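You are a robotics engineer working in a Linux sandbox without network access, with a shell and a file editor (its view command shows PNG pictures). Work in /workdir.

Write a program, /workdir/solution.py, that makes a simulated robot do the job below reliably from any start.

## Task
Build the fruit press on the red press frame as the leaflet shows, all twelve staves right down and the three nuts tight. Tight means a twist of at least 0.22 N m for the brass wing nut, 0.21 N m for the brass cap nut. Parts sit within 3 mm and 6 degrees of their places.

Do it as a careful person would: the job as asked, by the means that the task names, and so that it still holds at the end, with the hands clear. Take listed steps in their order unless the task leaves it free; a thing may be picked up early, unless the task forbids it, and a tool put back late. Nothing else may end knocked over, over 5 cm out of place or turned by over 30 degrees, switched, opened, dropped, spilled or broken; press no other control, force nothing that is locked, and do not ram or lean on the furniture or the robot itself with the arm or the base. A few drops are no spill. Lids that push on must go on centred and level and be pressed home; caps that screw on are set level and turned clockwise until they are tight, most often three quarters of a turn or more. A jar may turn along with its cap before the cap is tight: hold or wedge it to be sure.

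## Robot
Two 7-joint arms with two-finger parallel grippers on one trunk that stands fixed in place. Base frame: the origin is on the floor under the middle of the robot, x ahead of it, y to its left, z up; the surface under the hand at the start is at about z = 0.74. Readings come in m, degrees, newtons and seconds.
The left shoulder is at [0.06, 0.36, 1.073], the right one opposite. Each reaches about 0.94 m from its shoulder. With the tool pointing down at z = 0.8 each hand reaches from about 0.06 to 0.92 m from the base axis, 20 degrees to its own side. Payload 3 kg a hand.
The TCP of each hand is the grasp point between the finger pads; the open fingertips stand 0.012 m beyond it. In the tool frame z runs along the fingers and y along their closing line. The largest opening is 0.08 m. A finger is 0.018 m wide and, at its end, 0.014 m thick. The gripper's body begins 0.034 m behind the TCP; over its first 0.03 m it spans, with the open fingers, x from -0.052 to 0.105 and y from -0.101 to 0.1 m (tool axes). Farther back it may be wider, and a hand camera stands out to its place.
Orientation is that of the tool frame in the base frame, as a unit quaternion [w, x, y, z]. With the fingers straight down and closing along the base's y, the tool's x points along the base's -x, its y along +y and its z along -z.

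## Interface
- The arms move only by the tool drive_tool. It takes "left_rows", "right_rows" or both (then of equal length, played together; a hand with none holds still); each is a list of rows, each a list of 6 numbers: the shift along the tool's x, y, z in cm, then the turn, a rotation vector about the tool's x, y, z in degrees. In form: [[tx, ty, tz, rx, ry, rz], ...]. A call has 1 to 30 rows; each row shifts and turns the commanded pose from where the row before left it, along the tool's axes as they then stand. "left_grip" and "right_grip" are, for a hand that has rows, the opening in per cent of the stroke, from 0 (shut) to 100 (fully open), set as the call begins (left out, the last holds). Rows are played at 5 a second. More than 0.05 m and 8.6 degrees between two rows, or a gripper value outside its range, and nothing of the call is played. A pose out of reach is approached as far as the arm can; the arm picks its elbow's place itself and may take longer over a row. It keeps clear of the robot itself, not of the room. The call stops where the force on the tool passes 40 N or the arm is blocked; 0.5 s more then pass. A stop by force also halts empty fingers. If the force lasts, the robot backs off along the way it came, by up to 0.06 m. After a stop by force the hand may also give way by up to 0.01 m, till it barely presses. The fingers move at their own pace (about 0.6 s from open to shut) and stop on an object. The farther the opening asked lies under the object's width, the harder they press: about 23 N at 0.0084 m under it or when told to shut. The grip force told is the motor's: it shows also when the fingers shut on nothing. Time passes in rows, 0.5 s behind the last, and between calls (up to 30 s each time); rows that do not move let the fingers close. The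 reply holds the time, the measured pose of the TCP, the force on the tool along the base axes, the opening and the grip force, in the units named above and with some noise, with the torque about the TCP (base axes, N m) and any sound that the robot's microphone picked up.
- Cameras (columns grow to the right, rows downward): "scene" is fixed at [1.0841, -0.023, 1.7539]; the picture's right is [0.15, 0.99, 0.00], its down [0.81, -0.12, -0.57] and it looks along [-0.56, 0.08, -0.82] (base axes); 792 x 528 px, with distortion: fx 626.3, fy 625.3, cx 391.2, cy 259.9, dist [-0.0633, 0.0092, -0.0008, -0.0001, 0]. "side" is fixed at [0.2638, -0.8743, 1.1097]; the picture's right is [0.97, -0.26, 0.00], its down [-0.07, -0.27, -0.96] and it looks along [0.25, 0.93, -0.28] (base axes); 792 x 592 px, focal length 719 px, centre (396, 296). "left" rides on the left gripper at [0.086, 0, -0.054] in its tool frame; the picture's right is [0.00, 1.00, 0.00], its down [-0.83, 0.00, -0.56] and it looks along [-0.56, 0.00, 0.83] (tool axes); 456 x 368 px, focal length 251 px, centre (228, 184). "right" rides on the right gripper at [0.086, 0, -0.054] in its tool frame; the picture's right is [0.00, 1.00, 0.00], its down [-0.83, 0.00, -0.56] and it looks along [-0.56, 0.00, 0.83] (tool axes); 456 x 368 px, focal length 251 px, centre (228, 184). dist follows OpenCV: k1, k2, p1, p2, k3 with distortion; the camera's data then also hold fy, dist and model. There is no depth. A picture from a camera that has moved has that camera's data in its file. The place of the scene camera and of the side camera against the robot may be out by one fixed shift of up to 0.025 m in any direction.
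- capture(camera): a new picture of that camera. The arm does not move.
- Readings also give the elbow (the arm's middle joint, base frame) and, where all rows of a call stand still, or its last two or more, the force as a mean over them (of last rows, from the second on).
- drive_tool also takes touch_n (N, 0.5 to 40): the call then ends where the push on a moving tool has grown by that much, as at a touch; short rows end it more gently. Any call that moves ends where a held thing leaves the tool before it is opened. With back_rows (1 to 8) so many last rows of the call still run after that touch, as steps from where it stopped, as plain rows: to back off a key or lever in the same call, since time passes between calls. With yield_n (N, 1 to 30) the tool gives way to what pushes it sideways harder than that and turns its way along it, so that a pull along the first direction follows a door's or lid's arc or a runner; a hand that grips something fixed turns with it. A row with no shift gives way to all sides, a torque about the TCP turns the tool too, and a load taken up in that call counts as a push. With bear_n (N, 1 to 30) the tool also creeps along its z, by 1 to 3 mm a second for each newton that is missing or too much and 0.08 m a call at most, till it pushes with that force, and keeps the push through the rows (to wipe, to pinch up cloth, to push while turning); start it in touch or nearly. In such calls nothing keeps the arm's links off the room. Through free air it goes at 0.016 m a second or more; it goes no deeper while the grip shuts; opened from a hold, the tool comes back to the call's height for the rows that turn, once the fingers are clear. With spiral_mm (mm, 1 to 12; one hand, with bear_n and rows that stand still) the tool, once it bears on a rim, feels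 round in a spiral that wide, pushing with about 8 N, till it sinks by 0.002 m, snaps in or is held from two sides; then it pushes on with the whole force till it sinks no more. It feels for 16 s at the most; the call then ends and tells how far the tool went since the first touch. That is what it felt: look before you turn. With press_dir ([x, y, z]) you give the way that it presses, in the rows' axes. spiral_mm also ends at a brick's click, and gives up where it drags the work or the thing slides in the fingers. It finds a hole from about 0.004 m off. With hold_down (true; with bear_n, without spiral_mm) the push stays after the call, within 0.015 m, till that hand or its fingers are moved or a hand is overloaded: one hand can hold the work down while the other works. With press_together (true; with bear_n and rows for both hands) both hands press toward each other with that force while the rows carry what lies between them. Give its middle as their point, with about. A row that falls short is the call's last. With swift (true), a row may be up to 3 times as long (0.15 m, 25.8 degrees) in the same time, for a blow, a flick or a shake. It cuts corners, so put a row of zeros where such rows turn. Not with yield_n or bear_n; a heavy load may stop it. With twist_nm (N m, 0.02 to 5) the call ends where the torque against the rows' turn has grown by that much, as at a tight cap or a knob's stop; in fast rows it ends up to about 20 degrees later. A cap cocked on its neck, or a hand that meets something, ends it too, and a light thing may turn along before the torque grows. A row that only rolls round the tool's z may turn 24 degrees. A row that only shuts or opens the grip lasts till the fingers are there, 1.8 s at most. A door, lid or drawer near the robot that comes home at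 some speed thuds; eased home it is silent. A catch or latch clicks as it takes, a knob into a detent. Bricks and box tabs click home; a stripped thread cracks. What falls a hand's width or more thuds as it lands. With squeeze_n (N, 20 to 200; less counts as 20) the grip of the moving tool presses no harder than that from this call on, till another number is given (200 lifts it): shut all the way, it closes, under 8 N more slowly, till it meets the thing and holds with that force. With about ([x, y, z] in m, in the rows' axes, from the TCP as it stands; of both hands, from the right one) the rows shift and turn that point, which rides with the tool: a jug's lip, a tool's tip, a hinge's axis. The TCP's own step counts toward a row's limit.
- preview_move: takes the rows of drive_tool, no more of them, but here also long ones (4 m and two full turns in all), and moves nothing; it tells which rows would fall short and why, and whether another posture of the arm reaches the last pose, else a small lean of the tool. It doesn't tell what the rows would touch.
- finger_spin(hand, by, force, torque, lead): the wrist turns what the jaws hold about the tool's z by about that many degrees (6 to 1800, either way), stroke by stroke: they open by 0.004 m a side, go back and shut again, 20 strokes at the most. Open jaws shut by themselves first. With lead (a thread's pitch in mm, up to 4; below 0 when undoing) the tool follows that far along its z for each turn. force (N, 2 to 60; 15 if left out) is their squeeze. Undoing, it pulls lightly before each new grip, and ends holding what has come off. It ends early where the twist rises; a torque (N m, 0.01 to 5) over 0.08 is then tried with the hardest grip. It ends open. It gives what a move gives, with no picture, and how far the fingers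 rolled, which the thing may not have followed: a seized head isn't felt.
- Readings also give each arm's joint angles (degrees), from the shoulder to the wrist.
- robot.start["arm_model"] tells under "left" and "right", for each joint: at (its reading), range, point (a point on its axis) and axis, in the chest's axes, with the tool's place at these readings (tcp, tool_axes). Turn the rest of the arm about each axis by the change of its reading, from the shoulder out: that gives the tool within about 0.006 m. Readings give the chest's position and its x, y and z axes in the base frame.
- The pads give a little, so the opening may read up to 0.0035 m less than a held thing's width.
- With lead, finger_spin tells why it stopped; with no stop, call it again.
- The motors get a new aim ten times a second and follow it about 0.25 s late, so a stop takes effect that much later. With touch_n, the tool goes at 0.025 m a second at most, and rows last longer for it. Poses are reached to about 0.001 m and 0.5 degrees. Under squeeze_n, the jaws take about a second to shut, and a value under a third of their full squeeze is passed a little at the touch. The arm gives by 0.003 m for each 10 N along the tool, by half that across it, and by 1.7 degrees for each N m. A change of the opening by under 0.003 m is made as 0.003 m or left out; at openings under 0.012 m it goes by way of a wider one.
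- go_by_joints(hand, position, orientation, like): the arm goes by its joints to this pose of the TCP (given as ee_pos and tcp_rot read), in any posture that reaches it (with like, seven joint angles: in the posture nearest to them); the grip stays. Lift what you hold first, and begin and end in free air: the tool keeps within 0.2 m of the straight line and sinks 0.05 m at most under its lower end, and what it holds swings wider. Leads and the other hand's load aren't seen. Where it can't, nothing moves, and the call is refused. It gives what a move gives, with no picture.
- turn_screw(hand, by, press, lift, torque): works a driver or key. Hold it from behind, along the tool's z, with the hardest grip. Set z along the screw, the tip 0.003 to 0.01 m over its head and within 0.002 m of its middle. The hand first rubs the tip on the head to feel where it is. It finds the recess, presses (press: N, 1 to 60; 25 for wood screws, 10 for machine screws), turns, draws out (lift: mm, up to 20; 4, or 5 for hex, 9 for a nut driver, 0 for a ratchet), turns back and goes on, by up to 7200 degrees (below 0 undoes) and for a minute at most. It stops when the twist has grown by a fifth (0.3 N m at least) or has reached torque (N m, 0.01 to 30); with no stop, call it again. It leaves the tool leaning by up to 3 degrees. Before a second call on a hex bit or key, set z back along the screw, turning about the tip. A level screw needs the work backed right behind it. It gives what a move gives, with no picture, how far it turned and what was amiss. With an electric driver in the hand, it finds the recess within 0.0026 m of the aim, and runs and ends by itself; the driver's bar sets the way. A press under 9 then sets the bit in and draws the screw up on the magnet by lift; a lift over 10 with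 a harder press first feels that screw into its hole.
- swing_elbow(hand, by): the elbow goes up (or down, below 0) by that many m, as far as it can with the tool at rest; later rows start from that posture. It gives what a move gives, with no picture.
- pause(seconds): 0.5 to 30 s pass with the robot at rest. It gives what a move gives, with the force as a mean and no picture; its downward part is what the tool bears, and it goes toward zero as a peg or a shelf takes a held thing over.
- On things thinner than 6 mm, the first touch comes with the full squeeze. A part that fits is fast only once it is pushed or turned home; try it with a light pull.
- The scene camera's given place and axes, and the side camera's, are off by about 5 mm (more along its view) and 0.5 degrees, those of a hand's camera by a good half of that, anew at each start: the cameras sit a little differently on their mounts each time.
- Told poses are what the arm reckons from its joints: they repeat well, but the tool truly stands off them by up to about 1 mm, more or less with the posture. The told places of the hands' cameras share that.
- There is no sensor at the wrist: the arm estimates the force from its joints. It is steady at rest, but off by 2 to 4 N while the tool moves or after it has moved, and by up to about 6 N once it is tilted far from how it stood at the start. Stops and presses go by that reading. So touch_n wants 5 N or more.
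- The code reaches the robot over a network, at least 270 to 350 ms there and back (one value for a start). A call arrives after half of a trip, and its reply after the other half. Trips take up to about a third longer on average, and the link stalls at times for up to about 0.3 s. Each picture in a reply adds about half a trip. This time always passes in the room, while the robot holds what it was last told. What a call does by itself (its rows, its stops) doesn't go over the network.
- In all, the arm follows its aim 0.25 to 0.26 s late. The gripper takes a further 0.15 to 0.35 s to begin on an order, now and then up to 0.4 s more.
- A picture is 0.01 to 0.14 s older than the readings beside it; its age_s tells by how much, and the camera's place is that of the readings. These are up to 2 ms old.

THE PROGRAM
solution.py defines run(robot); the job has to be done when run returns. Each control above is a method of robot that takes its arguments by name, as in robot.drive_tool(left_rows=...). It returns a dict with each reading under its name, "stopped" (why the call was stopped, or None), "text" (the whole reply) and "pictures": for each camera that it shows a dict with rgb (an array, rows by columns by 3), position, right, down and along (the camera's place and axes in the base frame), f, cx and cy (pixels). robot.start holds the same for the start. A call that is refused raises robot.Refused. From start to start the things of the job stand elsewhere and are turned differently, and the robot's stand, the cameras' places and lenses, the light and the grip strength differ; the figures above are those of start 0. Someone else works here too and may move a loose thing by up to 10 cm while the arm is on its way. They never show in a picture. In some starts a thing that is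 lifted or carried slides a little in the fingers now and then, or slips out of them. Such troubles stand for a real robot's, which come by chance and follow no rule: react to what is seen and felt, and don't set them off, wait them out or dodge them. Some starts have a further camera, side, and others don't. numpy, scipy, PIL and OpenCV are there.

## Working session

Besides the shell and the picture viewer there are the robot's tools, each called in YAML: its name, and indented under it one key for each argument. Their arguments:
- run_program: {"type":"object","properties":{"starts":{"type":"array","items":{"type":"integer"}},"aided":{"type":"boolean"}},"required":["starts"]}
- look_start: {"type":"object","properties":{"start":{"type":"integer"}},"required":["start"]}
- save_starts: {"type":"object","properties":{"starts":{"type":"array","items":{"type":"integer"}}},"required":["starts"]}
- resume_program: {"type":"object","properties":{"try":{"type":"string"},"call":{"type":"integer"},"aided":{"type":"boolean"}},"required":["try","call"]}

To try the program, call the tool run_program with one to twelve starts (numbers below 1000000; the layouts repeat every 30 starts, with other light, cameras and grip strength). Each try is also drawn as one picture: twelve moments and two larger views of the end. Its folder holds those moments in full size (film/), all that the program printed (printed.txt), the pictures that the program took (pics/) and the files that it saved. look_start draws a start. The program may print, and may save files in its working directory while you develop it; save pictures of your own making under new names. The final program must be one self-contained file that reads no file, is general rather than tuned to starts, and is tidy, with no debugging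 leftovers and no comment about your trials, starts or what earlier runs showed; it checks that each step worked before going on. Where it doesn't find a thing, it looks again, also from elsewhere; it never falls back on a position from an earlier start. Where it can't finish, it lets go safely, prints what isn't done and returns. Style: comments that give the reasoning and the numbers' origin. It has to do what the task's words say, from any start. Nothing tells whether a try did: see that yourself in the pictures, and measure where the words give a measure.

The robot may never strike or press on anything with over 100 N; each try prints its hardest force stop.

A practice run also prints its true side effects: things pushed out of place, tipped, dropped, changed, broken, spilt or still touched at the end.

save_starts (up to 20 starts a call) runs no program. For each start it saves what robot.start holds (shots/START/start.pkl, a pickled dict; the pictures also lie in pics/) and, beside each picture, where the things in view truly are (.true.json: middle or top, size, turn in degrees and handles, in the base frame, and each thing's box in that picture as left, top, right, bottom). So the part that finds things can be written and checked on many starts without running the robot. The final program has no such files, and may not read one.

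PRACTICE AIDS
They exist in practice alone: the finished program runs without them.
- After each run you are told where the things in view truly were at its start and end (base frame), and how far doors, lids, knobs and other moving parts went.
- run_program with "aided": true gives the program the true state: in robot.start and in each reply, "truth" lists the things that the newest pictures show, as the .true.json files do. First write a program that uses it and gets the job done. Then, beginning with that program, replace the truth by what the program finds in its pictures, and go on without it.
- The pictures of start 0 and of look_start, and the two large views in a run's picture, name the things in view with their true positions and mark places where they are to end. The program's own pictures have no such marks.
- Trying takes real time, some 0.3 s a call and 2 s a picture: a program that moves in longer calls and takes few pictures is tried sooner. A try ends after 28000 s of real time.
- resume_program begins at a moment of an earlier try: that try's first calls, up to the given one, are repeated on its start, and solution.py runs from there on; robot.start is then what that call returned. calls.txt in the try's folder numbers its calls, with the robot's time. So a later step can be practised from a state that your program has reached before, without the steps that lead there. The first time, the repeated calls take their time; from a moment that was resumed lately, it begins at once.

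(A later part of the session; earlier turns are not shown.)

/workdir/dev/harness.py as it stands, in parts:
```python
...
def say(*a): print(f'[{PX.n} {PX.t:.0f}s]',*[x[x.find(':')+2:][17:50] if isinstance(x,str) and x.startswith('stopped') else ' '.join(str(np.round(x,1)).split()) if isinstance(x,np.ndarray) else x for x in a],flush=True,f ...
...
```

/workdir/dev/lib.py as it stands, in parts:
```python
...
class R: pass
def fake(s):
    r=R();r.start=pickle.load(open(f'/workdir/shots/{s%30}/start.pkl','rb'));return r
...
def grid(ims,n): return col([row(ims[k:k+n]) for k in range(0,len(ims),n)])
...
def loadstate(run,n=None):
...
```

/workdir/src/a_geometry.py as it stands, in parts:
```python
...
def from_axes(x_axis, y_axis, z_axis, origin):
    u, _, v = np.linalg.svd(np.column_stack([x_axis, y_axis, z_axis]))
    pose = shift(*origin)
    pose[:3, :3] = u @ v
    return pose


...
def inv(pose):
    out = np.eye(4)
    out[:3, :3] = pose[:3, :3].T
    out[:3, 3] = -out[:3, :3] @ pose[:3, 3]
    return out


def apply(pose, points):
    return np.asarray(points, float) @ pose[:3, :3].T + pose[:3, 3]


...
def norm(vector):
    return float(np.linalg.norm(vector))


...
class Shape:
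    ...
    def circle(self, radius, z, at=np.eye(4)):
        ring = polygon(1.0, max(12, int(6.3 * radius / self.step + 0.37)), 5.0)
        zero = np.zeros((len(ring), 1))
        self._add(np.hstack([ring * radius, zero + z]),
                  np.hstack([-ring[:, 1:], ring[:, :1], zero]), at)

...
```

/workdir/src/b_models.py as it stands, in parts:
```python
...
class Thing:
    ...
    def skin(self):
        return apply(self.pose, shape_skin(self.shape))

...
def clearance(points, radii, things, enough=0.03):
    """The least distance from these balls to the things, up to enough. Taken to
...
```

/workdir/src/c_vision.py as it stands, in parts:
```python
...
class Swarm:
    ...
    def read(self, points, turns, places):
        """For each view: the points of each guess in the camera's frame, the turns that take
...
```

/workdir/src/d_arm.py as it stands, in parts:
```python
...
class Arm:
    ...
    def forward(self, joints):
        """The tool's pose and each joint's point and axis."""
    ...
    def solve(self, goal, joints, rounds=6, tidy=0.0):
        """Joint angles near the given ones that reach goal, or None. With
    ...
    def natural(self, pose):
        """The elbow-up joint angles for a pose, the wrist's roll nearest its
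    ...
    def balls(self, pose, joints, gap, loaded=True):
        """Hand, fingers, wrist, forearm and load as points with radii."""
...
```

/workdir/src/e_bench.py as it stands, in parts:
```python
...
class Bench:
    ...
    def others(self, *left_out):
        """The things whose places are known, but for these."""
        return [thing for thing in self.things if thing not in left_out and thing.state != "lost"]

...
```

```bash
cd /workdir; cp -r src dev/src_026; for s in 31; do grep -vE "\] (turn|aim|hold|lowered|grasp|inspect|survey)" runs/026_start$s/say.txt | cut -c1-170 | awk '/spot/ && !p {last=$0; next} {print}' | head -150; done
```

```text
[3 5s] front 1.64 1.45 0
[20 39s] calibrated [ 649.8 -151.3 740.1] -0.14 0.84 9
[20 39s] clear? collar later 0.04 False
[20 39s] clear? collar later 0.30 False
[20 39s] clear? wing nut later 0.70 False
[20 39s] clear? wing nut later 0.21 False
[20 39s] clear? cap nut later 0.02 False
[20 39s] pick cage left 0.17/0.19 rough False slant False lean 0 yaw -46 -> -105 tilt 0 -> 0 
[35 94s] pick stave left 0.04/0.06 rough False slant False lean 0 yaw -90 -> -105 tilt 0 -> 0 [ 5. 8.7 10. ]
[48 125s] pick stave left 0.05/0.89 rough False slant False lean 0 yaw -90 -> -15 tilt 0 -> 0 [ 5. 8.7 10. ]
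[55 142s] TROUBLE the stave slipped out of the left hand
[72 174s] guess stave [-101.6 151.6 5.3] tilt 90 0.61/0.87
[81 204s] close 5 [-101.3 152.6 6. ] tilt 90 0.69/0.88
[81 204s] TROUBLE no hand can take the stave to its seat
[98 240s] TROUBLE no hand can take the stave to its seat
[116 278s] pick stave right 0.34/0.42 rough False slant False lean 0 yaw 89 -> 135 tilt 0 -> 0 
[129 313s] pick stave left 1.32/1.98 rough False slant False lean 20 yaw -90 -> -75 tilt 0 -> 0 
[143 351s] pick stave left 0.02/0.17 rough False slant False lean 0 yaw -91 -> 45 tilt 0 -> 0 
[157 386s] pick stave left 0.07/0.47 rough False slant False lean 0 yaw -89 -> -165 tilt 0 -> 0 
[170 422s] pick stave right 0.20/0.25 rough False slant False lean 0 yaw 90 -> 105 tilt 0 -> 0 [-17.3 10. 3. ]
[184 460s] pick stave right 0.05/0.17 rough False slant False lean 0 yaw 90 -> -45 tilt 0 -> 0 [-35. 60.6 3. ]
[190 474s] TROUBLE the stave slipped out of the right hand
[208 510s] guess stave [ -94.2 -213.7 63.9] tilt 1 0.73/0.58
[216 533s] close 5 [ -93. -214.6 62.8] tilt 180 0.77/0.70
[216 533s] pick stave right 0.21/0.33 rough False slant False lean 0 yaw -90 -> -45 tilt 0 -> 0 [ 0. 40. 3.]
[224 562s] TROUBLE the right hand fell short of its goal
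[226 568s] set down [ 0.1 -0.3 -17. ] [-0.2 0. -1.8] tool changed by as much as was as
[245 607s] guess stave [ -94.3 -230.6 34.5] tilt 91 0.65/0.73
[254 635s] close 5 [ -94. -231.4 35.8] tilt 90 0.63/0.79
[254 635s] pick stave right 1.62/1.86 rough False slant True lean 0 yaw 91 -> 45 tilt 90 -> 90 
[262 662s] landing 0.8 tilt 90 lean 0
[264 667s] set down [ 0.3 0.2 -0.5] [ 1.2 1.2 -1.3] None
[267 672s] pick stave right 0.42/0.67 rough False slant True lean 36 yaw 45 -> 45 tilt 89 -> 0 
[271 683s] missed [ 2.5 4. 14.1] [ 0.1 -0.2 -2.2] ed (forearm on something outside)
[272 686s] TROUBLE the fingers met something on their way to the stave
[290 722s] pick stave right 0.64/0.79 rough False slant True lean 50 yaw -134 -> -0 tilt 89 -> 180 
[299 749s] guess stave [ -21.5 -531. 13.1] tilt 90 0.64/0.84
[308 774s] close 5 [ -22.5 -530.7 12.6] tilt 90 0.64/0.91
[308 774s] pick stave right 0.40/0.66 rough False slant True lean 36 yaw 46 -> 45 tilt 90 -> 0 
[312 790s] missed [ 2.5 3.4 29.7] [-0.9 0.5 -1.8] ed (forearm on something outside)
[313 793s] TROUBLE the fingers met something on their way to the stave
[331 829s] pick stave right 0.55/0.76 rough False slant True lean 36 yaw -135 -> 90 tilt 90 -> 180 
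[340 859s] landing 0.02 tilt 180 lean 55
[342 865s] set down [-1.3 -0.3 -0.9] [0.7 2.4 3.2] None
[345 869s] pick stave right 0.09/0.21 rough False slant False lean 0 yaw 90 -> -45 tilt 0 -> 0 
[358 902s] pick stave right 1.14/1.33 rough False slant False lean 20 yaw 90 -> -15 tilt 0 -> 0 [ 0. 70. 3.]
[364 918s] TROUBLE the stave slipped out of the right hand
[382 955s] guess stave [ -55.6 -213.7 64.1] tilt 173 0.68/0.40
[391 985s] close 5 [ -55.1 -214.3 64. ] tilt 172 0.71/0.78
[391 985s] pick stave right 0.20/0.60 rough False slant False lean 8 yaw 91 -> -15 tilt 8 -> 0 [-5.8 0.2 39.6]
[405 1029s] pick stave right 0.09/0.45 rough False slant False lean 1 yaw 90 -> 15 tilt 1 -> 0 [ -0. -70. 3.]
[411 1046s] TROUBLE the stave slipped out of the right hand
[429 1083s] guess stave [ -3. -214.4 64.9] tilt 1 0.76/0.39
[435 1102s] close 4 [ -2.1 -214.1 64.1] tilt 0 0.80/0.79
[435 1102s] pick stave right 2.81/3.17 rough False slant False lean 0 yaw 90 -> 15 tilt 0 -> 0 
[448 1138s] pick stave right 0.06/1.41 rough False slant False lean 0 yaw 91 -> 45 tilt 0 -> 0 [ -0. -70. 3.]
[454 1154s] TROUBLE the stave slipped out of the right hand
[472 1190s] guess stave [ 36.7 -215.4 63.7] tilt 7 0.75/0.55
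[481 1221s] close 5 [ 37.2 -215. 64.1] tilt 8 0.76/0.75
[481 1221s] pick stave right 1.60/2.95 rough False slant False lean 8 yaw 90 -> 45 tilt 8 -> 0 [-5.5 -0.1 39.6]
[495 1262s] pick stave right 0.05/0.07 rough False slant False lean 1 yaw 90 -> 75 tilt 1 -> 0 [40. 0. 3.]
[508 1294s] pick stave left 2.06/2.45 rough False slant True lean 0 yaw -23 -> -90 tilt 90 -> 90 
[517 1322s] landing 0.8 tilt 90 lean 0
[519 1327s] set down [ 0.4 0.3 -1.5] [0.1 0.1 4.6] None
[522 1332s] pick stave left 0.69/0.91 rough False slant True lean 36 yaw 91 -> -90 tilt 90 -> 0 
[530 1355s] landing 0.01 tilt 0 lean 54
[532 1360s] set down [-4.1 0.1 -2.8] [ 3.3 -1.2 -1.6] tool changed by as much as was as
[535 1365s] pick stave left 0.06/0.91 rough False slant False lean 0 yaw 4 -> -15 tilt 0 -> 0 
[548 1398s] clear? collar later 0.19 False
[548 1398s] clear? collar later 0.42 False
[548 1398s] clear? wing nut later 0.70 False
[548 1398s] clear? wing nut later 0.02 False
[548 1398s] clear? cap nut later 0.17 False
[548 1398s] pick head right 0.21/0.28 rough False slant False lean 0 yaw 89 -> -0 tilt 0 -> 0 
[562 1436s] pick collar right 0.01/1.11 rough False slant False lean 0 yaw 60 -> 90 tilt 0 -> 0 
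[575 1466s] pick collar right 0.27/1.22 rough False slant False lean 0 yaw 45 -> 90 tilt 0 -> 0 
[588 1497s] pick wing nut right 0.89/1.15 rough False slant False lean 48 yaw 162 -> 135 tilt 90 -> 22 [-5. 8.7 3. ]
[596 1522s] landing 0.17 tilt 22 lean 20
[598 1528s] set down [ 0.1 -0. 0.1] [-0.2 0.5 -2.2] None
[601 1533s] pick wing nut right 0.02/1.17 rough False slant False lean 0 yaw 45 -> 60 tilt 0 -> 0 
[609 1554s] TROUBLE the right hand has no free way
[612 1566s] set down [ 0.1 -0.2 0.1] [-0.6 -1. -1.4] None
[632 1606s] pick wing nut right 0.62/1.77 rough False slant False lean 0 yaw 46 -> 60 tilt 0 -> 0 
[640 1628s] TROUBLE the right hand has no free way
[643 1640s] set down [-0.2 -0.3 -0.5] [-1.6 -0.1 -2.2] None
[663 1680s] pick wing nut right 1.22/2.37 rough False slant False lean 0 yaw 46 -> 60 tilt 0 -> 0 
[671 1706s] TROUBLE the right hand has no free way
[674 1718s] set down [-0.3 0.2 -0.9] [-2. 0.4 -1. ] None
[694 1758s] pick wing nut right 1.17/1.22 rough True slant False lean 0 yaw -115 -> 45 tilt 0 -> 0 
[703 1785s] landing 0.0 tilt 0 lean 0
[705 1791s] set down [ 0.3 0.3 -0.1] [-1.4 -0.2 -1.1] None
[708 1795s] pick wing nut right 0.01/1.16 rough False slant False lean 0 yaw 24 -> 60 tilt 0 -> 0 
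[716 1815s] TROUBLE the right hand has no free way
[719 1827s] set down [-0.3 0.4 -1. ] [-1.7 -0.4 -1. ] None
[739 1867s] pick wing nut right 0.61/1.76 rough False slant False lean 0 yaw 25 -> 60 tilt 0 -> 0 
[753 1905s] started wing nut turned 235 z 7.22 risen 0.00 [-5.6 2. -1. ] tool changed by as much as was as
[865 2115s] pick wing nut left 0.17/1.31 rough False slant False lean 0 yaw -105 -> -90 tilt 0 -> 0 
[880 2159s] started wing nut turned 235 z 6.93 risen 0.00 [-3.9 2.7 0.6] tool changed by as much as was as
[991 2373s] pick handle right 1.27/1.60 rough False slant True lean 20 yaw 98 -> 0 tilt 0 -> 0 
[1001 2412s] landing 0.03 tilt 0 lean 21
[1003 2417s] set down [-0.2 0.1 -0.7] [-0.7 0. -1.5] None
[1006 2422s] pick handle right 0.03/0.05 rough False slant False lean 0 yaw 45 -> 45 tilt 0 -> 0 
[1019 2451s] pick cap nut right 0.02/0.03 rough False slant False lean 0 yaw 10 -> 72 tilt 0 -> 0 
[1033 2490s] started cap nut turned 235 z 6.33 risen 0.10 [-1.2 -0.1 -1.9] tool changed by as much as was as
```

View /workdir/runs/026_start31/film.png

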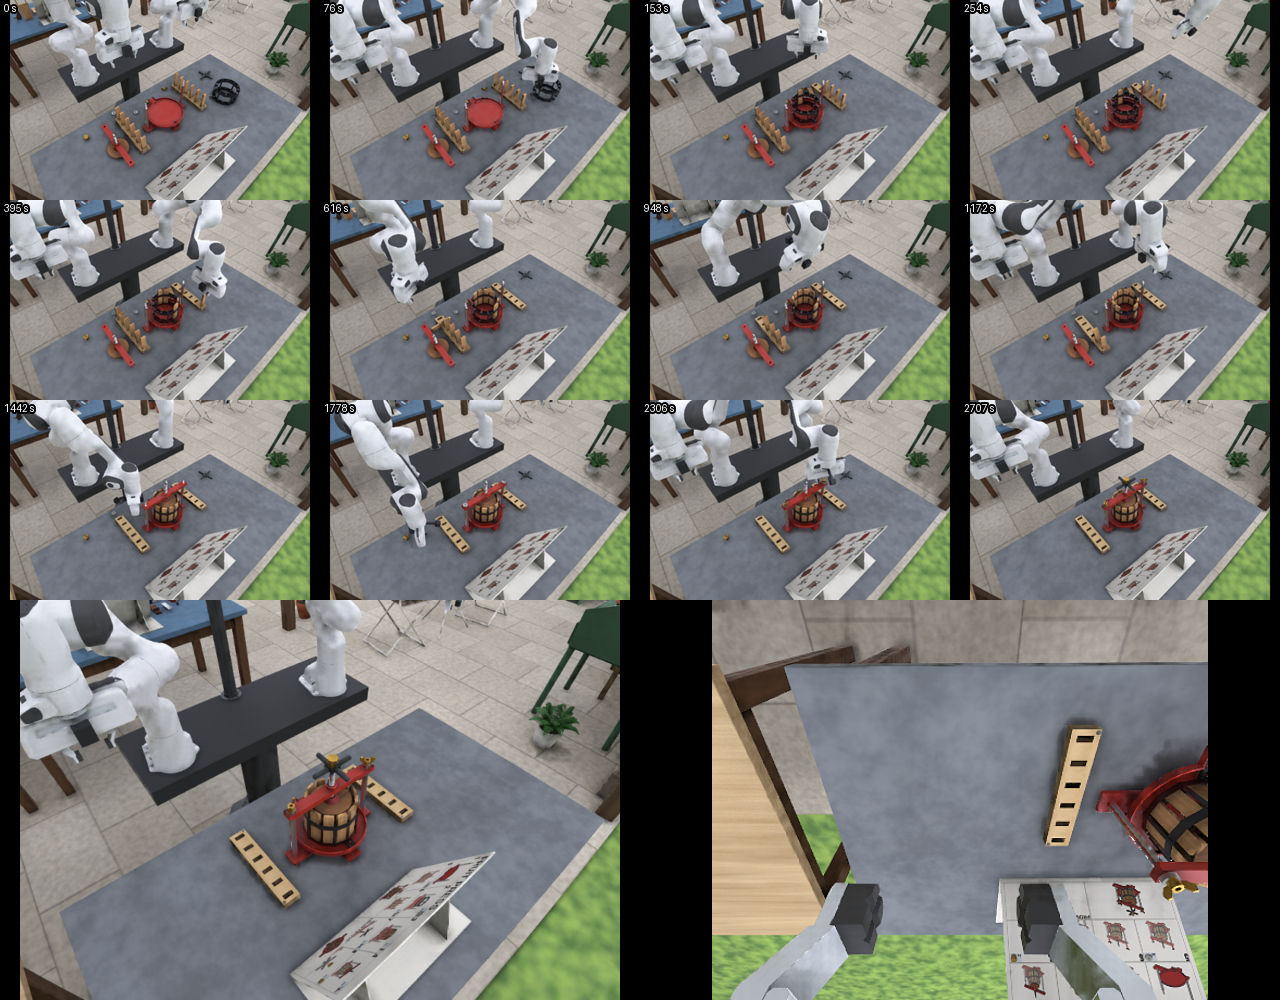

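```bash
cd /workdir; cat > dev/tr.sh <<'E'
# tr.sh RUN [before]: the lines that lead up to each trouble
for d in /workdir/runs/$1*; do echo "== $(basename $d)"; grep -vE "\] (turn|survey|clear)" $d/say.txt | awk '/\] spot/ && q {next} {q=/TROUBLE/ || (q && /\] (spot|set down)/); print}' | grep -B${2:-3} --no-group-separator TROUBLE | cut -c1-150 | sed 's/rough False //;s/slant False //'; done
E
for s in 39 45 52 57 64; do sh dev/tr.sh 026_start$s 3; done; grep -vE "\] (turn|aim|hold|lowered|grasp|inspect|survey|spot|clear)" runs/026_start43/say.txt | cut -c1-150 | sed 's/rough False //;s/slant False //'
```

```text
== 026_start39
[194 510s] pick collar right 0.68/0.91 rough True lean 10 yaw 110 -> -0 tilt 0 -> 10 
[196 534s] spot collar ['0.75/0.68'] [ 0.2 -0.4 0. 0. 0. -8. ]
[198 538s] missed [-2.3 0.1 15.4] [-0.6 -0.6 0.5] ed; the commanded pose is now the
[199 540s] TROUBLE the fingers met something on their way to the collar
== 026_start45
[212 568s] pick stave right 0.08/1.20 lean 0 yaw 90 -> -135 tilt 0 -> 0 [ 5. 8.7 10. ]
[214 574s] spot stave ['0.71/0.89'] [-0.4 0.2 0.2 0. -0. 0.1]
[217 581s] grasp [ 0.1 -0.1 -0. ] gap 0.0101 of 0.0100 [-0.9 -0.8 -1.2] 37.3
[218 583s] TROUBLE the right hand has no free way
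[220 587s] set down [ -0.6 -0.5 -19.2] [0.3 0.6 1.4] tool changed by as much as was as
[241 627s] guess stave [ 28.3 -174.4 30.3] tilt 99 0.59/0.80
[249 652s] close 5 [ 28.7 -174.2 27.7] tilt 97 0.64/0.81
[249 652s] TROUBLE no hand can take the stave to its seat
[269 695s] TROUBLE no hand can take the stave to its seat
== 026_start52
[212 548s] pick collar right 0.63/0.72 rough True lean 20 yaw -10 -> 45 tilt 0 -> 20 
[214 557s] spot collar ['0.82/0.75'] [ 0.1 -1.4 -0.1 -0. -0. -0. ]
[217 564s] grasp [-0.2 0.2 -0.8] gap 0.0 of 0.0240 [ 2.2 -1.8 1.4] 26.9
[219 569s] TROUBLE the collar could not be gripped
[246 633s] pick collar right 0.06/1.07 lean 0 yaw 30 -> 90 tilt 0 -> 0 
[248 642s] spot collar ['0.81/0.69'] [-0.2 0.1 -0.2 0. -0. 4. ]
[250 646s] missed [1.6 1. 2.8] [-0.6 0.9 -0.5] ed; the commanded pose is now the
[251 648s] TROUBLE the fingers met something on their way to the collar
[298 755s] pick wing nut left 1.17/1.49 rough True lean 0 yaw -46 -> -135 tilt 90 -> 90 
[300 762s] spot wing nut ['0.81/0.83', '0.81/0.82'] [ 1. -0. -1. 0. -0.2 0. ]
[303 769s] grasp [ 0.2 0.1 -0.1] gap 0.0 of 0.0109 [ 1. -1.5 1.1] 22.6
[305 774s] TROUBLE the wing nut could not be gripped
[515 1257s] inspect wing nut [-0. 0.7 0. 0. 0. 90.6] e0.83 c0.65
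[613 1446s] inspect wing nut [ -0.5 0.9 0.3 0. -0. 123.7] e0.85 c0.62
[613 1446s] pick handle right 0.78/0.81 lean 0 yaw 89 -> 45 tilt 0 -> 0 
[616 1460s] TROUBLE the right hand fell short of its goal
== 026_start57
[281 732s] pick wing nut left 1.11/1.41 rough True lean 0 yaw -99 -> -135 tilt 90 -> 90 
[283 741s] spot wing nut ['0.76/0.86', '0.76/0.86'] [ 0.1 -0.2 -0.3 0. -0.6 0. ]
[286 749s] grasp [-0.4 -0.6 0.1] gap 0.0 of 0.0109 [0. 1.2 0.1] 28.9
[288 754s] TROUBLE the wing nut could not be gripped
[330 864s] pick wing nut right 0.35/0.42 lean 20 yaw 73 -> -45 tilt 90 -> 22 
[332 868s] spot wing nut ['0.81/0.86', '0.81/0.86'] [ 0.8 -0.2 0.2 0.1 -0.6 -17. ]
[335 876s] grasp [-0.1 0.5 0.8] gap 0.0 of 0.0412 [-1.9 -0.1 -1.9] 30.5
[337 880s] TROUBLE the wing nut could not be gripped
== 026_start64
[91 240s] pick stave left 0.06/0.46 lean 0 yaw -90 -> 135 tilt 0 -> 0 [ 5. 8.7 10. ]
[93 246s] spot stave ['0.81/0.89'] [-0.2 0.6 0. -0. 0.1 0.2]
[96 253s] grasp [ 0.3 -0.3 0.5] gap 0.0099 of 0.0100 [-0.3 0.1 0.7] 21.8
[98 259s] TROUBLE the stave slipped out of the left hand
[117 297s] guess stave [ 82.6 107.8 5.6] tilt 90 0.68/0.88
[127 332s] close 5 [ 82.6 109.2 5.4] tilt 90 0.69/0.90
[127 332s] TROUBLE no hand can take the stave to its seat
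[147 374s] TROUBLE no hand can take the stave to its seat
[255 648s] aim [-0.1 0.5 -0.5] [0.1 0. 0.1] 0.78 337
[257 657s] lowered [ 1.4 0.6 -1.7 -0. -0.2 -0.1] [-0.4 -0.1 1.6] tool changed by as much as was as
[260 662s] inspect stave [ 1. -0.7 -0.1 -0. -0. -0.2] e0.69 c0.68
[260 662s] TROUBLE no hand can take the stave to its seat
[280 701s] TROUBLE no hand can take the stave to its seat
[3 6s] front 1.66 1.31 0
[22 42s] calibrated [449.6 50.5 740.1] 0.01 0.89 10
[22 42s] pick cage left 0.18/0.21 lean 0 yaw -6 -> -105 tilt 0 -> 0 
[37 107s] pick stave right 0.54/0.56 lean 0 yaw 90 -> 75 tilt 0 -> 0 [ 5. 8.7 10. ]
[45 128s] TROUBLE the stave slipped out of the right hand
[65 167s] guess stave [-182. 151. 17.6] tilt 100 0.70/0.85
[74 196s] close 5 [-180.8 149.2 17.6] tilt 100 0.75/0.92
[74 196s] pick stave left 1.24/1.53 slant True lean 45 yaw -146 -> -135 tilt 80 -> 180 
[80 215s] TROUBLE the stave slipped out of the left hand
[99 252s] guess stave [-196. 127.4 3. ] tilt 90 0.66/0.91
[108 283s] close 5 [-195.3 126.9 4.4] tilt 90 0.78/0.92
[108 283s] pick stave left 1.05/1.33 slant True lean 50 yaw -121 -> -135 tilt 90 -> 180 
[117 310s] landing 0.02 tilt 180 lean 38
[119 316s] set down [-1.5 0.2 -1.6] [-1.2 -1.1 6.8] None
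[122 320s] pick stave left 0.01/0.03 lean 0 yaw -45 -> -105 tilt 0 -> 0 
[135 352s] pick stave right 1.70/1.81 lean 20 yaw 90 -> 45 tilt 0 -> 0 [ 0. 100. 3.]
[142 374s] TROUBLE the stave slipped out of the right hand
[162 413s] guess stave [-93.5 214.7 63.3] tilt 179 0.75/0.57
[172 446s] close 5 [-92.1 215.5 62.7] tilt 180 0.82/0.81
[172 446s] pick stave right 1.14/1.20 lean 0 yaw 90 -> 45 tilt 0 -> 0 [ 0. 40. 3.]
[188 492s] pick stave right 0.86/1.29 lean 0 yaw 90 -> 15 tilt 0 -> 0 [-50. 86.6 3. ]
[194 507s] TROUBLE the stave slipped out of the right hand
[214 546s] guess stave [-47.8 214.5 63.9] tilt 180 0.74/0.60
[223 573s] close 5 [-47. 214.6 63.2] tilt 0 0.81/0.78
[223 573s] pick stave left 0.97/1.37 lean 0 yaw -90 -> -165 tilt 0 -> 0 [ 0. 100. 3.]
[229 592s] TROUBLE the stave slipped out of the left hand
[248 627s] guess stave [-54.9 215. 63.1] tilt 8 0.75/0.56
[257 654s] close 5 [-54.2 214.7 63.2] tilt 172 0.85/0.79
[257 654s] pick stave right 1.17/1.39 lean 21 yaw 93 -> 15 tilt 8 -> 0 [-5.5 0.2 39.6]
[271 700s] pick stave left 1.53/1.77 lean 20 yaw -90 -> 165 tilt 0 -> 0 [ -0. -70. 70.]
[285 740s] spiral [-0. -5.4 68.3 1.3 0. -1.8]  again, or is held from two sides
[292 756s] spiral [-0.3 -1.2 68.4 3.4 0.3 -1.8]  again, or is held from two sides
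[299 772s] spiral [ 0. -5. 69. 1.5 0.3 -0.9]  again, or is held from two sides
[306 789s] spiral [-0.5 -0.3 0.1 0.8 -0.2 -0.2]  again, or is held from two sides
[310 795s] pick stave left 0.04/0.74 lean 0 yaw -90 -> 135 tilt 0 -> 0 [ 0. 100. 3.]
[316 812s] TROUBLE the stave slipped out of the left hand
[335 846s] guess stave [ 37.9 215.1 64.1] tilt 172 0.81/0.55
[344 873s] close 5 [ 38.5 215.1 63. ] tilt 8 0.83/0.82
[344 873s] pick stave left 0.93/1.43 lean 21 yaw -94 -> 135 tilt 8 -> 0 [-5.7 0. 39.6]
[361 917s] pick stave left 0.04/0.04 lean 0 yaw -91 -> -75 tilt 0 -> 0 [10. 0. 10.]
[368 933s] TROUBLE the stave slipped out of the left hand
[387 968s] guess stave [ 55.1 167.8 5.1] tilt 90 0.69/0.89
[397 1002s] close 5 [ 55.2 167.5 4.8] tilt 90 0.76/0.90
[397 1002s] TROUBLE no hand can take the stave to its seat
[417 1044s] TROUBLE no hand can take the stave to its seat
[437 1084s] pick stave left 0.51/0.53 lean 0 yaw -89 -> -75 tilt 0 -> 0 [ 0. 10. 3.]
[451 1122s] pick stave left 0.40/0.46 lean 0 yaw -89 -> -45 tilt 0 -> 0 [ 5. 8.7 10. ]
[464 1153s] pick stave left 0.40/0.81 lean 0 yaw -89 -> -15 tilt 0 -> 0 [ 5. 8.7 10. ]
[477 1185s] pick stave right 0.21/0.60 lean 1 yaw 92 -> 15 tilt 1 -> 0 [ 5. 8.7 10. ]
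[491 1222s] pick stave right 0.03/0.28 lean 0 yaw 90 -> -135 tilt 0 -> 0 [ 5. 8.7 10. ]
[498 1241s] TROUBLE the stave slipped out of the right hand
[518 1279s] guess stave [ 139.1 -222.1 5.5] tilt 90 0.74/0.92
[527 1308s] close 5 [ 138.1 -222.5 4.6] tilt 90 0.71/0.92
[527 1308s] TROUBLE no hand can take the stave to its seat
[547 1348s] TROUBLE no hand can take the stave to its seat
[567 1388s] pick stave right 0.03/0.04 lean 0 yaw 90 -> 75 tilt 0 -> 0 [10. 0. 3.]
[574 1402s] TROUBLE the stave slipped out of the right hand
[594 1439s] guess stave [ 83.5 -215. 63.7] tilt 9 0.75/0.65
[602 1462s] close 5 [ 95.9 -210.4 67.4] tilt 21 0.51/0.51
[602 1462s] pick stave right 0.11/0.12 lean 21 yaw 93 -> 75 tilt 21 -> 0 [-14.2 -2.8 37.3]
[604 1471s] TROUBLE no hand can take the stave to its seat
[624 1509s] guess stave [ 83.6 -215.5 63.9] tilt 8 0.79/0.73
[632 1533s] close 5 [ 95.8 -208.4 68.3] tilt 158 0.53/0.51
[632 1533s] pick stave left 0.58/0.61 lean 22 yaw -85 -> -105 tilt 22 -> 0 [-14. -4.6 37.2]
[642 1567s] guess stave [ 89.9 -212.5 66.2] tilt 15 0.64/0.67
[651 1594s] close 5 [ 90.1 -215.3 65.3] tilt 166 0.62/0.58
[651 1594s] pick stave left 0.39/0.42 lean 14 yaw -90 -> -105 tilt 14 -> 0 [-9.9 0.4 38.8]
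[664 1626s] TROUBLE no hand can take the stave to its seat
[683 1664s] TROUBLE no hand can take the stave to its seat
[703 1703s] pick stave right 1.52/1.71 slant True lean 20 yaw 112 -> 0 tilt 90 -> 90 
[711 1726s] landing 0.81 tilt 89 lean 16
[713 1731s] set down [ 0. 0.6 -0.4] [-2.1 1.3 0.1] None
[716 1735s] pick stave right 0.56/0.74 slant True lean 36 yaw 0 -> 135 tilt 89 -> 0 
[724 1753s] landing 0.01 tilt 0 lean 54
[726 1759s] set down [-3.1 -0. -2.1] [0.3 0.5 0.9] tool changed by as much as was as
[729 1763s] pick stave right 0.01/0.25 lean 0 yaw 44 -> -135 tilt 0 -> 0 
```

```bash
cd /workdir/runs; L(){ awk -v a=$2 -v b=$3 '$1>=a && $1<=b' 026_start$1/log.txt | cut -c1-520; echo; }; L 39 197 199; L 52 249 251; L 52 614 616; L 31 270 271; L 31 312 312;  L 31 222 224; grep -h "stopped" 026_*/log.txt | sed 's/.*\] stopped/stopped/' | cut -c1-140 | sed 's/[0-9.]\+/N/g' | sort | uniq -c | sort -rn
```

```text
197 535.8 drive_tool {'right_rows': 4} [0.7164, -0.0147, 0.785] gap 0.0294 F [0.3, -1.5, 1.3] T [0.11, 0.01, 0.05] None | []
198 537.5 drive_tool {'right_rows': 9, 'touch_n': 10} [0.7166, -0.0143, 0.7704] gap 0.0294 F [-0.6, -0.6, 0.5] T [0.12, -0.02, 0.0] stopped in row 5 (right hand): the arm was blocked; the commanded pose is now the measured one | ['the right forearm leant on something, up to 11 N', 'stops so far: 1']
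199 539.8 drive_tool {'right_rows': 7} [0.7162, -0.0146, 0.82] gap 0.0294 F [0.9, -1.4, 0.0] T [0.01, -0.05, -0.19] None | ['the right forearm leant on something, up to 5 N', 'stops so far: 1']

249 643.8 drive_tool {'right_rows': 4} [0.6128, -0.2903, 0.7838] gap 0.0364 F [-0.1, -0.2, 0.2] T [0.13, 0.01, -0.05] None | []
250 646.2 drive_tool {'right_rows': 9, 'touch_n': 10} [0.6146, -0.2898, 0.7564] gap 0.0364 F [-0.6, 0.9, -0.5] T [-0.1, -0.03, 0.1] stopped in row 9 (right hand): the arm was blocked; the commanded pose is now the measured one | ['the right forearm leant on something, up to 19 N', 'stops so far: 1']
251 648.5 drive_tool {'right_rows': 7} [0.6147, -0.2902, 0.8068] gap 0.0364 F [-0.3, 0.0, 0.3] T [0.06, -0.08, -0.17] None | ['stops so far: 1']

614 1454.1 drive_tool {'left_rows': 30} [0.4149, 0.5806, 1.1467] gap 0.0398 F [2.4, -2.4, 1.1] T [0.27, 0.27, -0.12] None | ['stops so far: 1']
615 1455.1 drive_tool {'left_rows': 1} [0.4149, 0.5805, 1.1467] gap 0.0398 F [2.5, -2.3, 1.1] T [0.24, 0.28, -0.12] None | ['stops so far: 1']
616 1460.3 drive_tool {'right_rows': 29, 'right_grip': 70.0} [0.2999, 0.1918, 0.933] gap 0.056 F [-0.3, 0.6, 1.0] T [-0.13, 0.12, -0.15] None | ['stops so far: 1']

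270 680.7 drive_tool {'right_rows': 3} [0.6749, -0.6339, 0.7835] gap 0.0251 F [-0.5, -0.4, -2.2] T [0.31, 0.22, -0.11] None | []
271 683.2 drive_tool {'right_rows': 9, 'touch_n': 10} [0.6722, -0.6419, 0.7692] gap 0.0251 F [0.1, -0.2, -2.2] T [0.08, 0.13, -0.21] stopped in row 9 (right hand): the arm was blocked (forearm on something outside); the commanded pose is now the measured one | ['the right forearm leant on something, up to 42 N', 'hardest press of base, trunk or arm so far: 41 N', 'stops so far: 1']

312 790.3 drive_tool {'right_rows': 9, 'touch_n': 10} [0.6621, -0.6514, 0.7784] gap 0.0259 F [-0.9, 0.5, -1.8] T [-0.06, 0.14, 0.01] stopped in row 5 (right hand): the arm was blocked (forearm on something outside); the commanded pose is now the measured one | ['the right forearm leant on something, up to 45 N', 'hardest press of base, trunk or arm so far: 45 N', 'stops so far: 2']

222 554.9 drive_tool {'right_rows': 5, 'right_grip': 0.0} [0.5566, -0.3651, 0.8532] gap 0.01 F [-1.3, 2.1, -0.4] T [-0.12, -0.19, -0.24] None | []
223 557.4 drive_tool {'right_rows': 8} [0.5568, -0.3373, 0.8551] gap 0.01 F [-0.4, -25.7, -4.7] T [-0.06, -0.04, 0.07] None | []
224 561.6 drive_tool {'right_rows': 17} [0.5902, -0.1968, 1.0127] gap 0.01 F [-0.6, 0.5, -0.3] T [0.06, 0.11, 0.01] None | []

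     90 stopped in row N (left hand): the force on the tool changed by as much as was asked; the commanded pose now lies on the row's line, as far 
     75 stopped in row N (right hand): the force on the tool changed by as much as was asked; the commanded pose now lies on the row's line, as far
     39 stopped in row N (right hand): the force on the tool changed by as much as was asked; the commanded pose now lies on the row's line, as far 
     24 stopped in row N (left hand): the force on the tool changed by as much as was asked; the commanded pose now lies on the row's line, as far a
      5 stopped in row N (right hand): the held thing left the tool; the commanded pose is now the measured one | []
      5 stopped in row N (left hand): the held thing left the tool; the commanded pose is now the measured one | []
      4 stopped in row N (left hand): it sank and bears again, or is held from two sides; the commanded pose is now the measured one | ['the left to
      3 stopped in row N (right hand): the held thing left the tool; the commanded pose is now the measured one | ['hardest press of base, trunk or
      2 stopped in row N (right hand): the force on the tool passed its limit at N N (the readings are from after the stop); the commanded pose is 
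      2 stopped in row N (right hand): the arm was blocked; the commanded pose is now the measured one | ['the right forearm leant on something, up 
      2 stopped in row N (right hand): the arm was blocked (forearm on something outside); the commanded pose is now the measured one | ['the right 
      1 stopped in row N (right hand): the held thing left the tool; the commanded pose is now the measured one | ['heard: thud']
      1 stopped in row N (right hand): it sank and bears again, or is held from two sides; the commanded pose is now the measured one | ['the right 
      1 stopped in row N (left hand): the held thing left the tool; the commanded pose is now the measured one | ['heard: thud']
      1 stopped in row N (left hand): the force on the tool passed its limit at N N (the readings are from after the stop); the commanded pose is n
```

```bash
cd /workdir/runs; grep -H "leant\|limit at\|thud" 02[1-6]_*/log.txt | sed 's/drive_tool//; s/stopped in row.*| /|/; s/hardest press of base, trunk or arm so far/hp/; s/T \[[^]]*\]//' | cut -c1-230; tail -3 026_start31/calls.txt | cut -c1-300; ls 026_start31 | grep -v "^view\|^state" 
```

```text
021_start100/log.txt:281 716.0  {'left_rows': 8, 'touch_n': 10} [0.4995, -0.1245, 0.954] gap 0.0229 F [1.0, -1.7, 1.4]  |['stops so far: 1, the hardest at 40 N']
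025_start31/log.txt:207 543.0  {'right_rows': 19} [0.7294, -0.199, 1.0468] gap 0.0 F [-0.8, 0.5, -1.6]  |['heard: thud']
025_start39/log.txt:198 529.5  {'right_rows': 8, 'touch_n': 10} [0.7189, -0.0122, 0.7633] gap 0.03 F [-0.8, -1.0, 0.4]  |['the right forearm leant on something, up to 23 N', 'stops so far: 1']
025_start39/log.txt:199 531.8  {'right_rows': 7} [0.7189, -0.0129, 0.8137] gap 0.03 F [0.4, -0.4, 0.4]  None | ['the right forearm leant on something, up to 6 N', 'stops so far: 1']
025_start39/log.txt:412 1112.6  {'right_rows': 17, 'touch_n': 10} [0.5492, -0.2765, 0.9624] gap 0.0215 F [-0.8, -1.7, 0.2]  |['stops so far: 2, the hardest at 40 N']
025_start43/log.txt:32 92.9  {'left_rows': 30} [0.6304, 0.4722, 1.0612] gap 0.0 F [-0.6, -0.7, 1.3]  |['heard: thud']
026_start31/log.txt:55 142.3  {'left_rows': 26} [0.621, -0.0079, 1.0871] gap 0.0 F [0.7, 0.6, 2.1]  |['heard: thud']
026_start31/log.txt:271 683.2  {'right_rows': 9, 'touch_n': 10} [0.6722, -0.6419, 0.7692] gap 0.0251 F [0.1, -0.2, -2.2]  |['the right forearm leant on something, up to 42 N', 'hp: 41 N', 'stops so far: 1']
026_start31/log.txt:272 685.5  {'right_rows': 7} [0.6921, -0.6211, 0.8092] gap 0.0251 F [0.2, -0.3, -2.6]  None | ['the right forearm leant on something, up to 7 N', 'hp: 41 N', 'stops so far: 1']
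026_start31/log.txt:311 788.6  {'right_rows': 3} [0.6591, -0.6499, 0.7805] gap 0.0259 F [-0.5, -0.6, -2.2]  None | ['the right forearm leant on something, up to 8 N', 'hp: 41 N', 'stops so far: 1']
026_start31/log.txt:312 790.3  {'right_rows': 9, 'touch_n': 10} [0.6621, -0.6514, 0.7784] gap 0.0259 F [-0.9, 0.5, -1.8]  |['the right forearm leant on something, up to 45 N', 'hp: 45 N', 'stops so far: 2']
026_start31/log.txt:313 792.6  {'right_rows': 7} [0.6825, -0.6313, 0.818] gap 0.0259 F [-0.8, 0.9, -1.5]  None | ['the right forearm leant on something, up to 10 N', 'hp: 45 N', 'stops so far: 2']
026_start31/log.txt:501 1275.7  {'right_rows': 8} [0.7543, -0.3656, 0.8552] gap 0.0105 F [-4.3, 1.3, -0.1]  |['hp: 45 N', 'stops so far: 3, the hardest at 52 N']
026_start39/log.txt:198 537.5  {'right_rows': 9, 'touch_n': 10} [0.7166, -0.0143, 0.7704] gap 0.0294 F [-0.6, -0.6, 0.5]  |['the right forearm leant on something, up to 11 N', 'stops so far: 1']
026_start39/log.txt:199 539.8  {'right_rows': 7} [0.7162, -0.0146, 0.82] gap 0.0294 F [0.9, -1.4, 0.0]  None | ['the right forearm leant on something, up to 5 N', 'stops so far: 1']
026_start43/log.txt:498 1240.6  {'right_rows': 30} [0.5003, -0.0944, 1.0481] gap 0.0 F [-0.3, -2.3, 0.2]  |['heard: thud']
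026_start45/log.txt:295 748.7  {'right_rows': 8} [0.6035, -0.3139, 0.8524] gap 0.0108 F [-5.7, 1.0, 2.7]  |['stops so far: 1, the hardest at 48 N']
026_start52/log.txt:250 646.2  {'right_rows': 9, 'touch_n': 10} [0.6146, -0.2898, 0.7564] gap 0.0364 F [-0.6, 0.9, -0.5]  |['the right forearm leant on something, up to 19 N', 'stops so far: 1']
026_start64/log.txt:187 467.8  {'left_rows': 8} [0.3447, -0.262, 0.8565] gap 0.0115 F [5.6, -0.5, -1.3]  |['stops so far: 1, the hardest at 43 N']
1160 2702.9 s drive_tool
1161 2703.3 s capture
1162 2707.3 s drive_tool
calls.txt
film
film.png
log.txt
pics
printed.txt
say.txt
solution.py
```

```bash
cd /workdir; cat > dev/t19.py <<'E'
exec(open('/workdir/dev/lib.py').read())
ev=[('026_start39',199,[0.7166,-0.0143,0.7704]),('026_start52',251,[0.6146,-0.2898,0.7564]),('026_start31',272,[0.6722,-0.6419,0.7692]),('026_start31',313,[0.6621,-0.6514,0.7784])]
for run,n,p in ev:
    s=loadstate(run,n);a=s.arms[1];pose=a.pose.copy();pose[:3,3]=p
    q=a.solve(pose,a.joints,20);qn=a.natural(pose);print(run,n,'q',q.round(0),'nat',qn.round(0))
    _,P,A=a.forward(q);wrist,elbow=P[5],P[3]
    z=A[4]*np.sign(A[4]@(wrist-elbow));y=-np.sign(a.axes[5,1])*A[5];L5=from_axes(np.cross(y,z),y,z,wrist)
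    print('  wrist',wrist,'dome dir',y,'fore',z, 'wrist in tool',apply(inv(pose),wrist))
    pts,r=a.balls(pose,q,.03,False)
    for k in range(-8,0):
        c=sorted((round(clearance(pts[k][None],r[k],[t],.1)*1000),t.kind) for t in s.others())[0];print('   ',k,c,round((pts[k][2]-r[k]-.74)*1000),end=';')
    print()
    for t in s.others():
        sk=apply(inv(L5),t.skin);d=np.linalg.norm(sk-[0,.05,0],axis=1)
        if d.min()<.12: print('   near',t.kind,sk[d.argmin()]*1000,'tool',apply(inv(pose),t.skin[d.argmin()])*1000)
E
python dev/t19.py
```

```text
026_start39 199 q [ 18.  61.  17.  70. -31.  56. -65.] nat [ 29.  59.   1.  71. -13.  53. -72.]
  wrist [ 0.643 -0.043  0.981] dome dir [ 0.706 -0.692  0.152] fore [ 0.615  0.492 -0.616] wrist in tool [ 0.038  0.08  -0.207]
    -8 (72, 'cage') 179;    -7 (73, 'stave') 229;    -6 (37, 'stave') 187;    -5 (22, 'stave') 187;    -4 (31, 'stave') 196;    -3 (58, 'frame') 234;    -2 (66, 'frame') 276;    -1 (100, 'cage') 336;
   near stave [-107.256    9.636   -4.48 ] tool [  73.728  133.311 -120.788]
   near stave [-110.533   20.78    -5.842] tool [  85.071  131.23  -118.841]
026_start52 251 q [  2.  35.   5. 123.  -7.  22. -18.] nat [  6.  35.   1. 123.  -1.  22. -22.]
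  wrist [ 0.527 -0.309  0.963] dome dir [ 0.21  -0.978 -0.   ] fore [ 0.375  0.081 -0.923] wrist in tool [ 0.084  0.027 -0.207]
    -8 (57, 'cage') 168;    -7 (61, 'stave') 218;    -6 (40, 'cage') 173;    -5 (9, 'head') 169;    -4 (24, 'head') 169;    -3 (43, 'frame') 244;    -2 (100, 'cage') 347;    -1 (73, 'pedestal') 466;
   near frame [-62.536 -48.955 -18.188] tool [ 130.38    93.472 -200.133]
   near head [-62.171 -32.418  -0.265] tool [ 128.676   75.547 -183.682]
026_start31 272 q [  7.  63. -34.  79.  -1.  62. -60.] nat [-17.  56.   0.  77. -34.  68. -43.]
  wrist [ 0.675 -0.528  0.963] dome dir [-0.134 -0.854  0.502] fore [ 0.614 -0.469 -0.635] wrist in tool [ 0.045  0.076 -0.207]
    -8 (47, 'head') 144;    -7 (67, 'head') 185;    -6 (27, 'head') 160;    -5 (25, 'head') 169;    -4 (56, 'head') 199;    -3 (97, 'head') 242;    -2 (100, 'cage') 270;    -1 (100, 'cage') 338;
026_start31 313 q [ 13.  64. -42.  82.   8.  61. -65.] nat [-18.  54.   0.  81. -34.  67. -44.]
  wrist [ 0.666 -0.531  0.968] dome dir [-0.229 -0.82   0.524] fore [ 0.583 -0.547 -0.601] wrist in tool [ 0.037  0.08  -0.207]
    -8 (47, 'head') 154;    -7 (63, 'head') 195;    -6 (35, 'head') 167;    -5 (30, 'head') 174;    -4 (61, 'head') 206;    -3 (100, 'cage') 247;    -2 (100, 'cage') 271;    -1 (100, 'cage') 336;
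```

```bash
cd /workdir; cat > dev/t20.py <<'E'
exec(open('/workdir/dev/lib.py').read())
ims=[]
for n in map(int,sys.argv[1:]):
  r=fake(n)
  for cam in ('scene','side'):
    if cam not in r.start['pictures']: continue
    p=r.start['pictures'][cam];im=p['rgb'][...,::-1].copy();C=inv(from_axes(p['right'],p['down'],p['along'],p['position']))
    for side in('left','right'):
        a=Arm(r,side);P,R=a.balls(a.pose,a.joints,a.gap);L=apply(C,P[R>0]);
        for q,rr in zip(L,R[R>0]):
            if q[2]>.1:
              u=q[:2]/q[2];d=p.get('dist',[0,0]);u=u*(1+d[0]*u@u+d[1]*(u@u)**2) if 0 else u*(1+d[0]*(u@u)+d[1]*(u@u)**2)
              cv2.circle(im,(int(u[0]*p['f']+p['cx']),int(u[1]*p['f']+p['cy'])),int(rr/q[2]*p['f']),(0,255,0),1)
    ims.append(im)
cv2.imwrite('v/s.png',grid(ims,2))
E
python dev/t20.py 0 1 2
```

```text
Traceback (most recent call last):
  File "/workdir/dev/t20.py", line 4, in <module>
    r=fake(n)
  File "<string>", line 6, in fake
TypeError: 'numpy.ndarray' object is not callable
```

View /workdir/v/s.png

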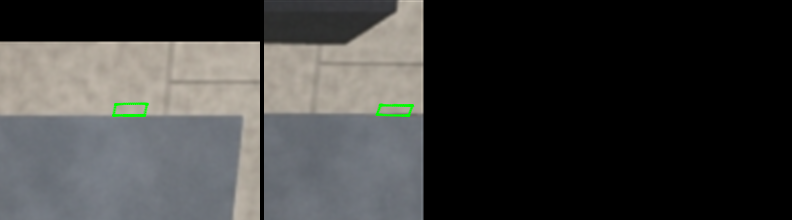

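```bash
cd /workdir; sed -i 's/P,R=a.balls/P,RR=a.balls/; s/P\[R>0\]/P[RR>0]/; s/R\[R>0\]/RR[RR>0]/' dev/t20.py; python dev/t20.py 0 1 2
```

```text
(no output)
```

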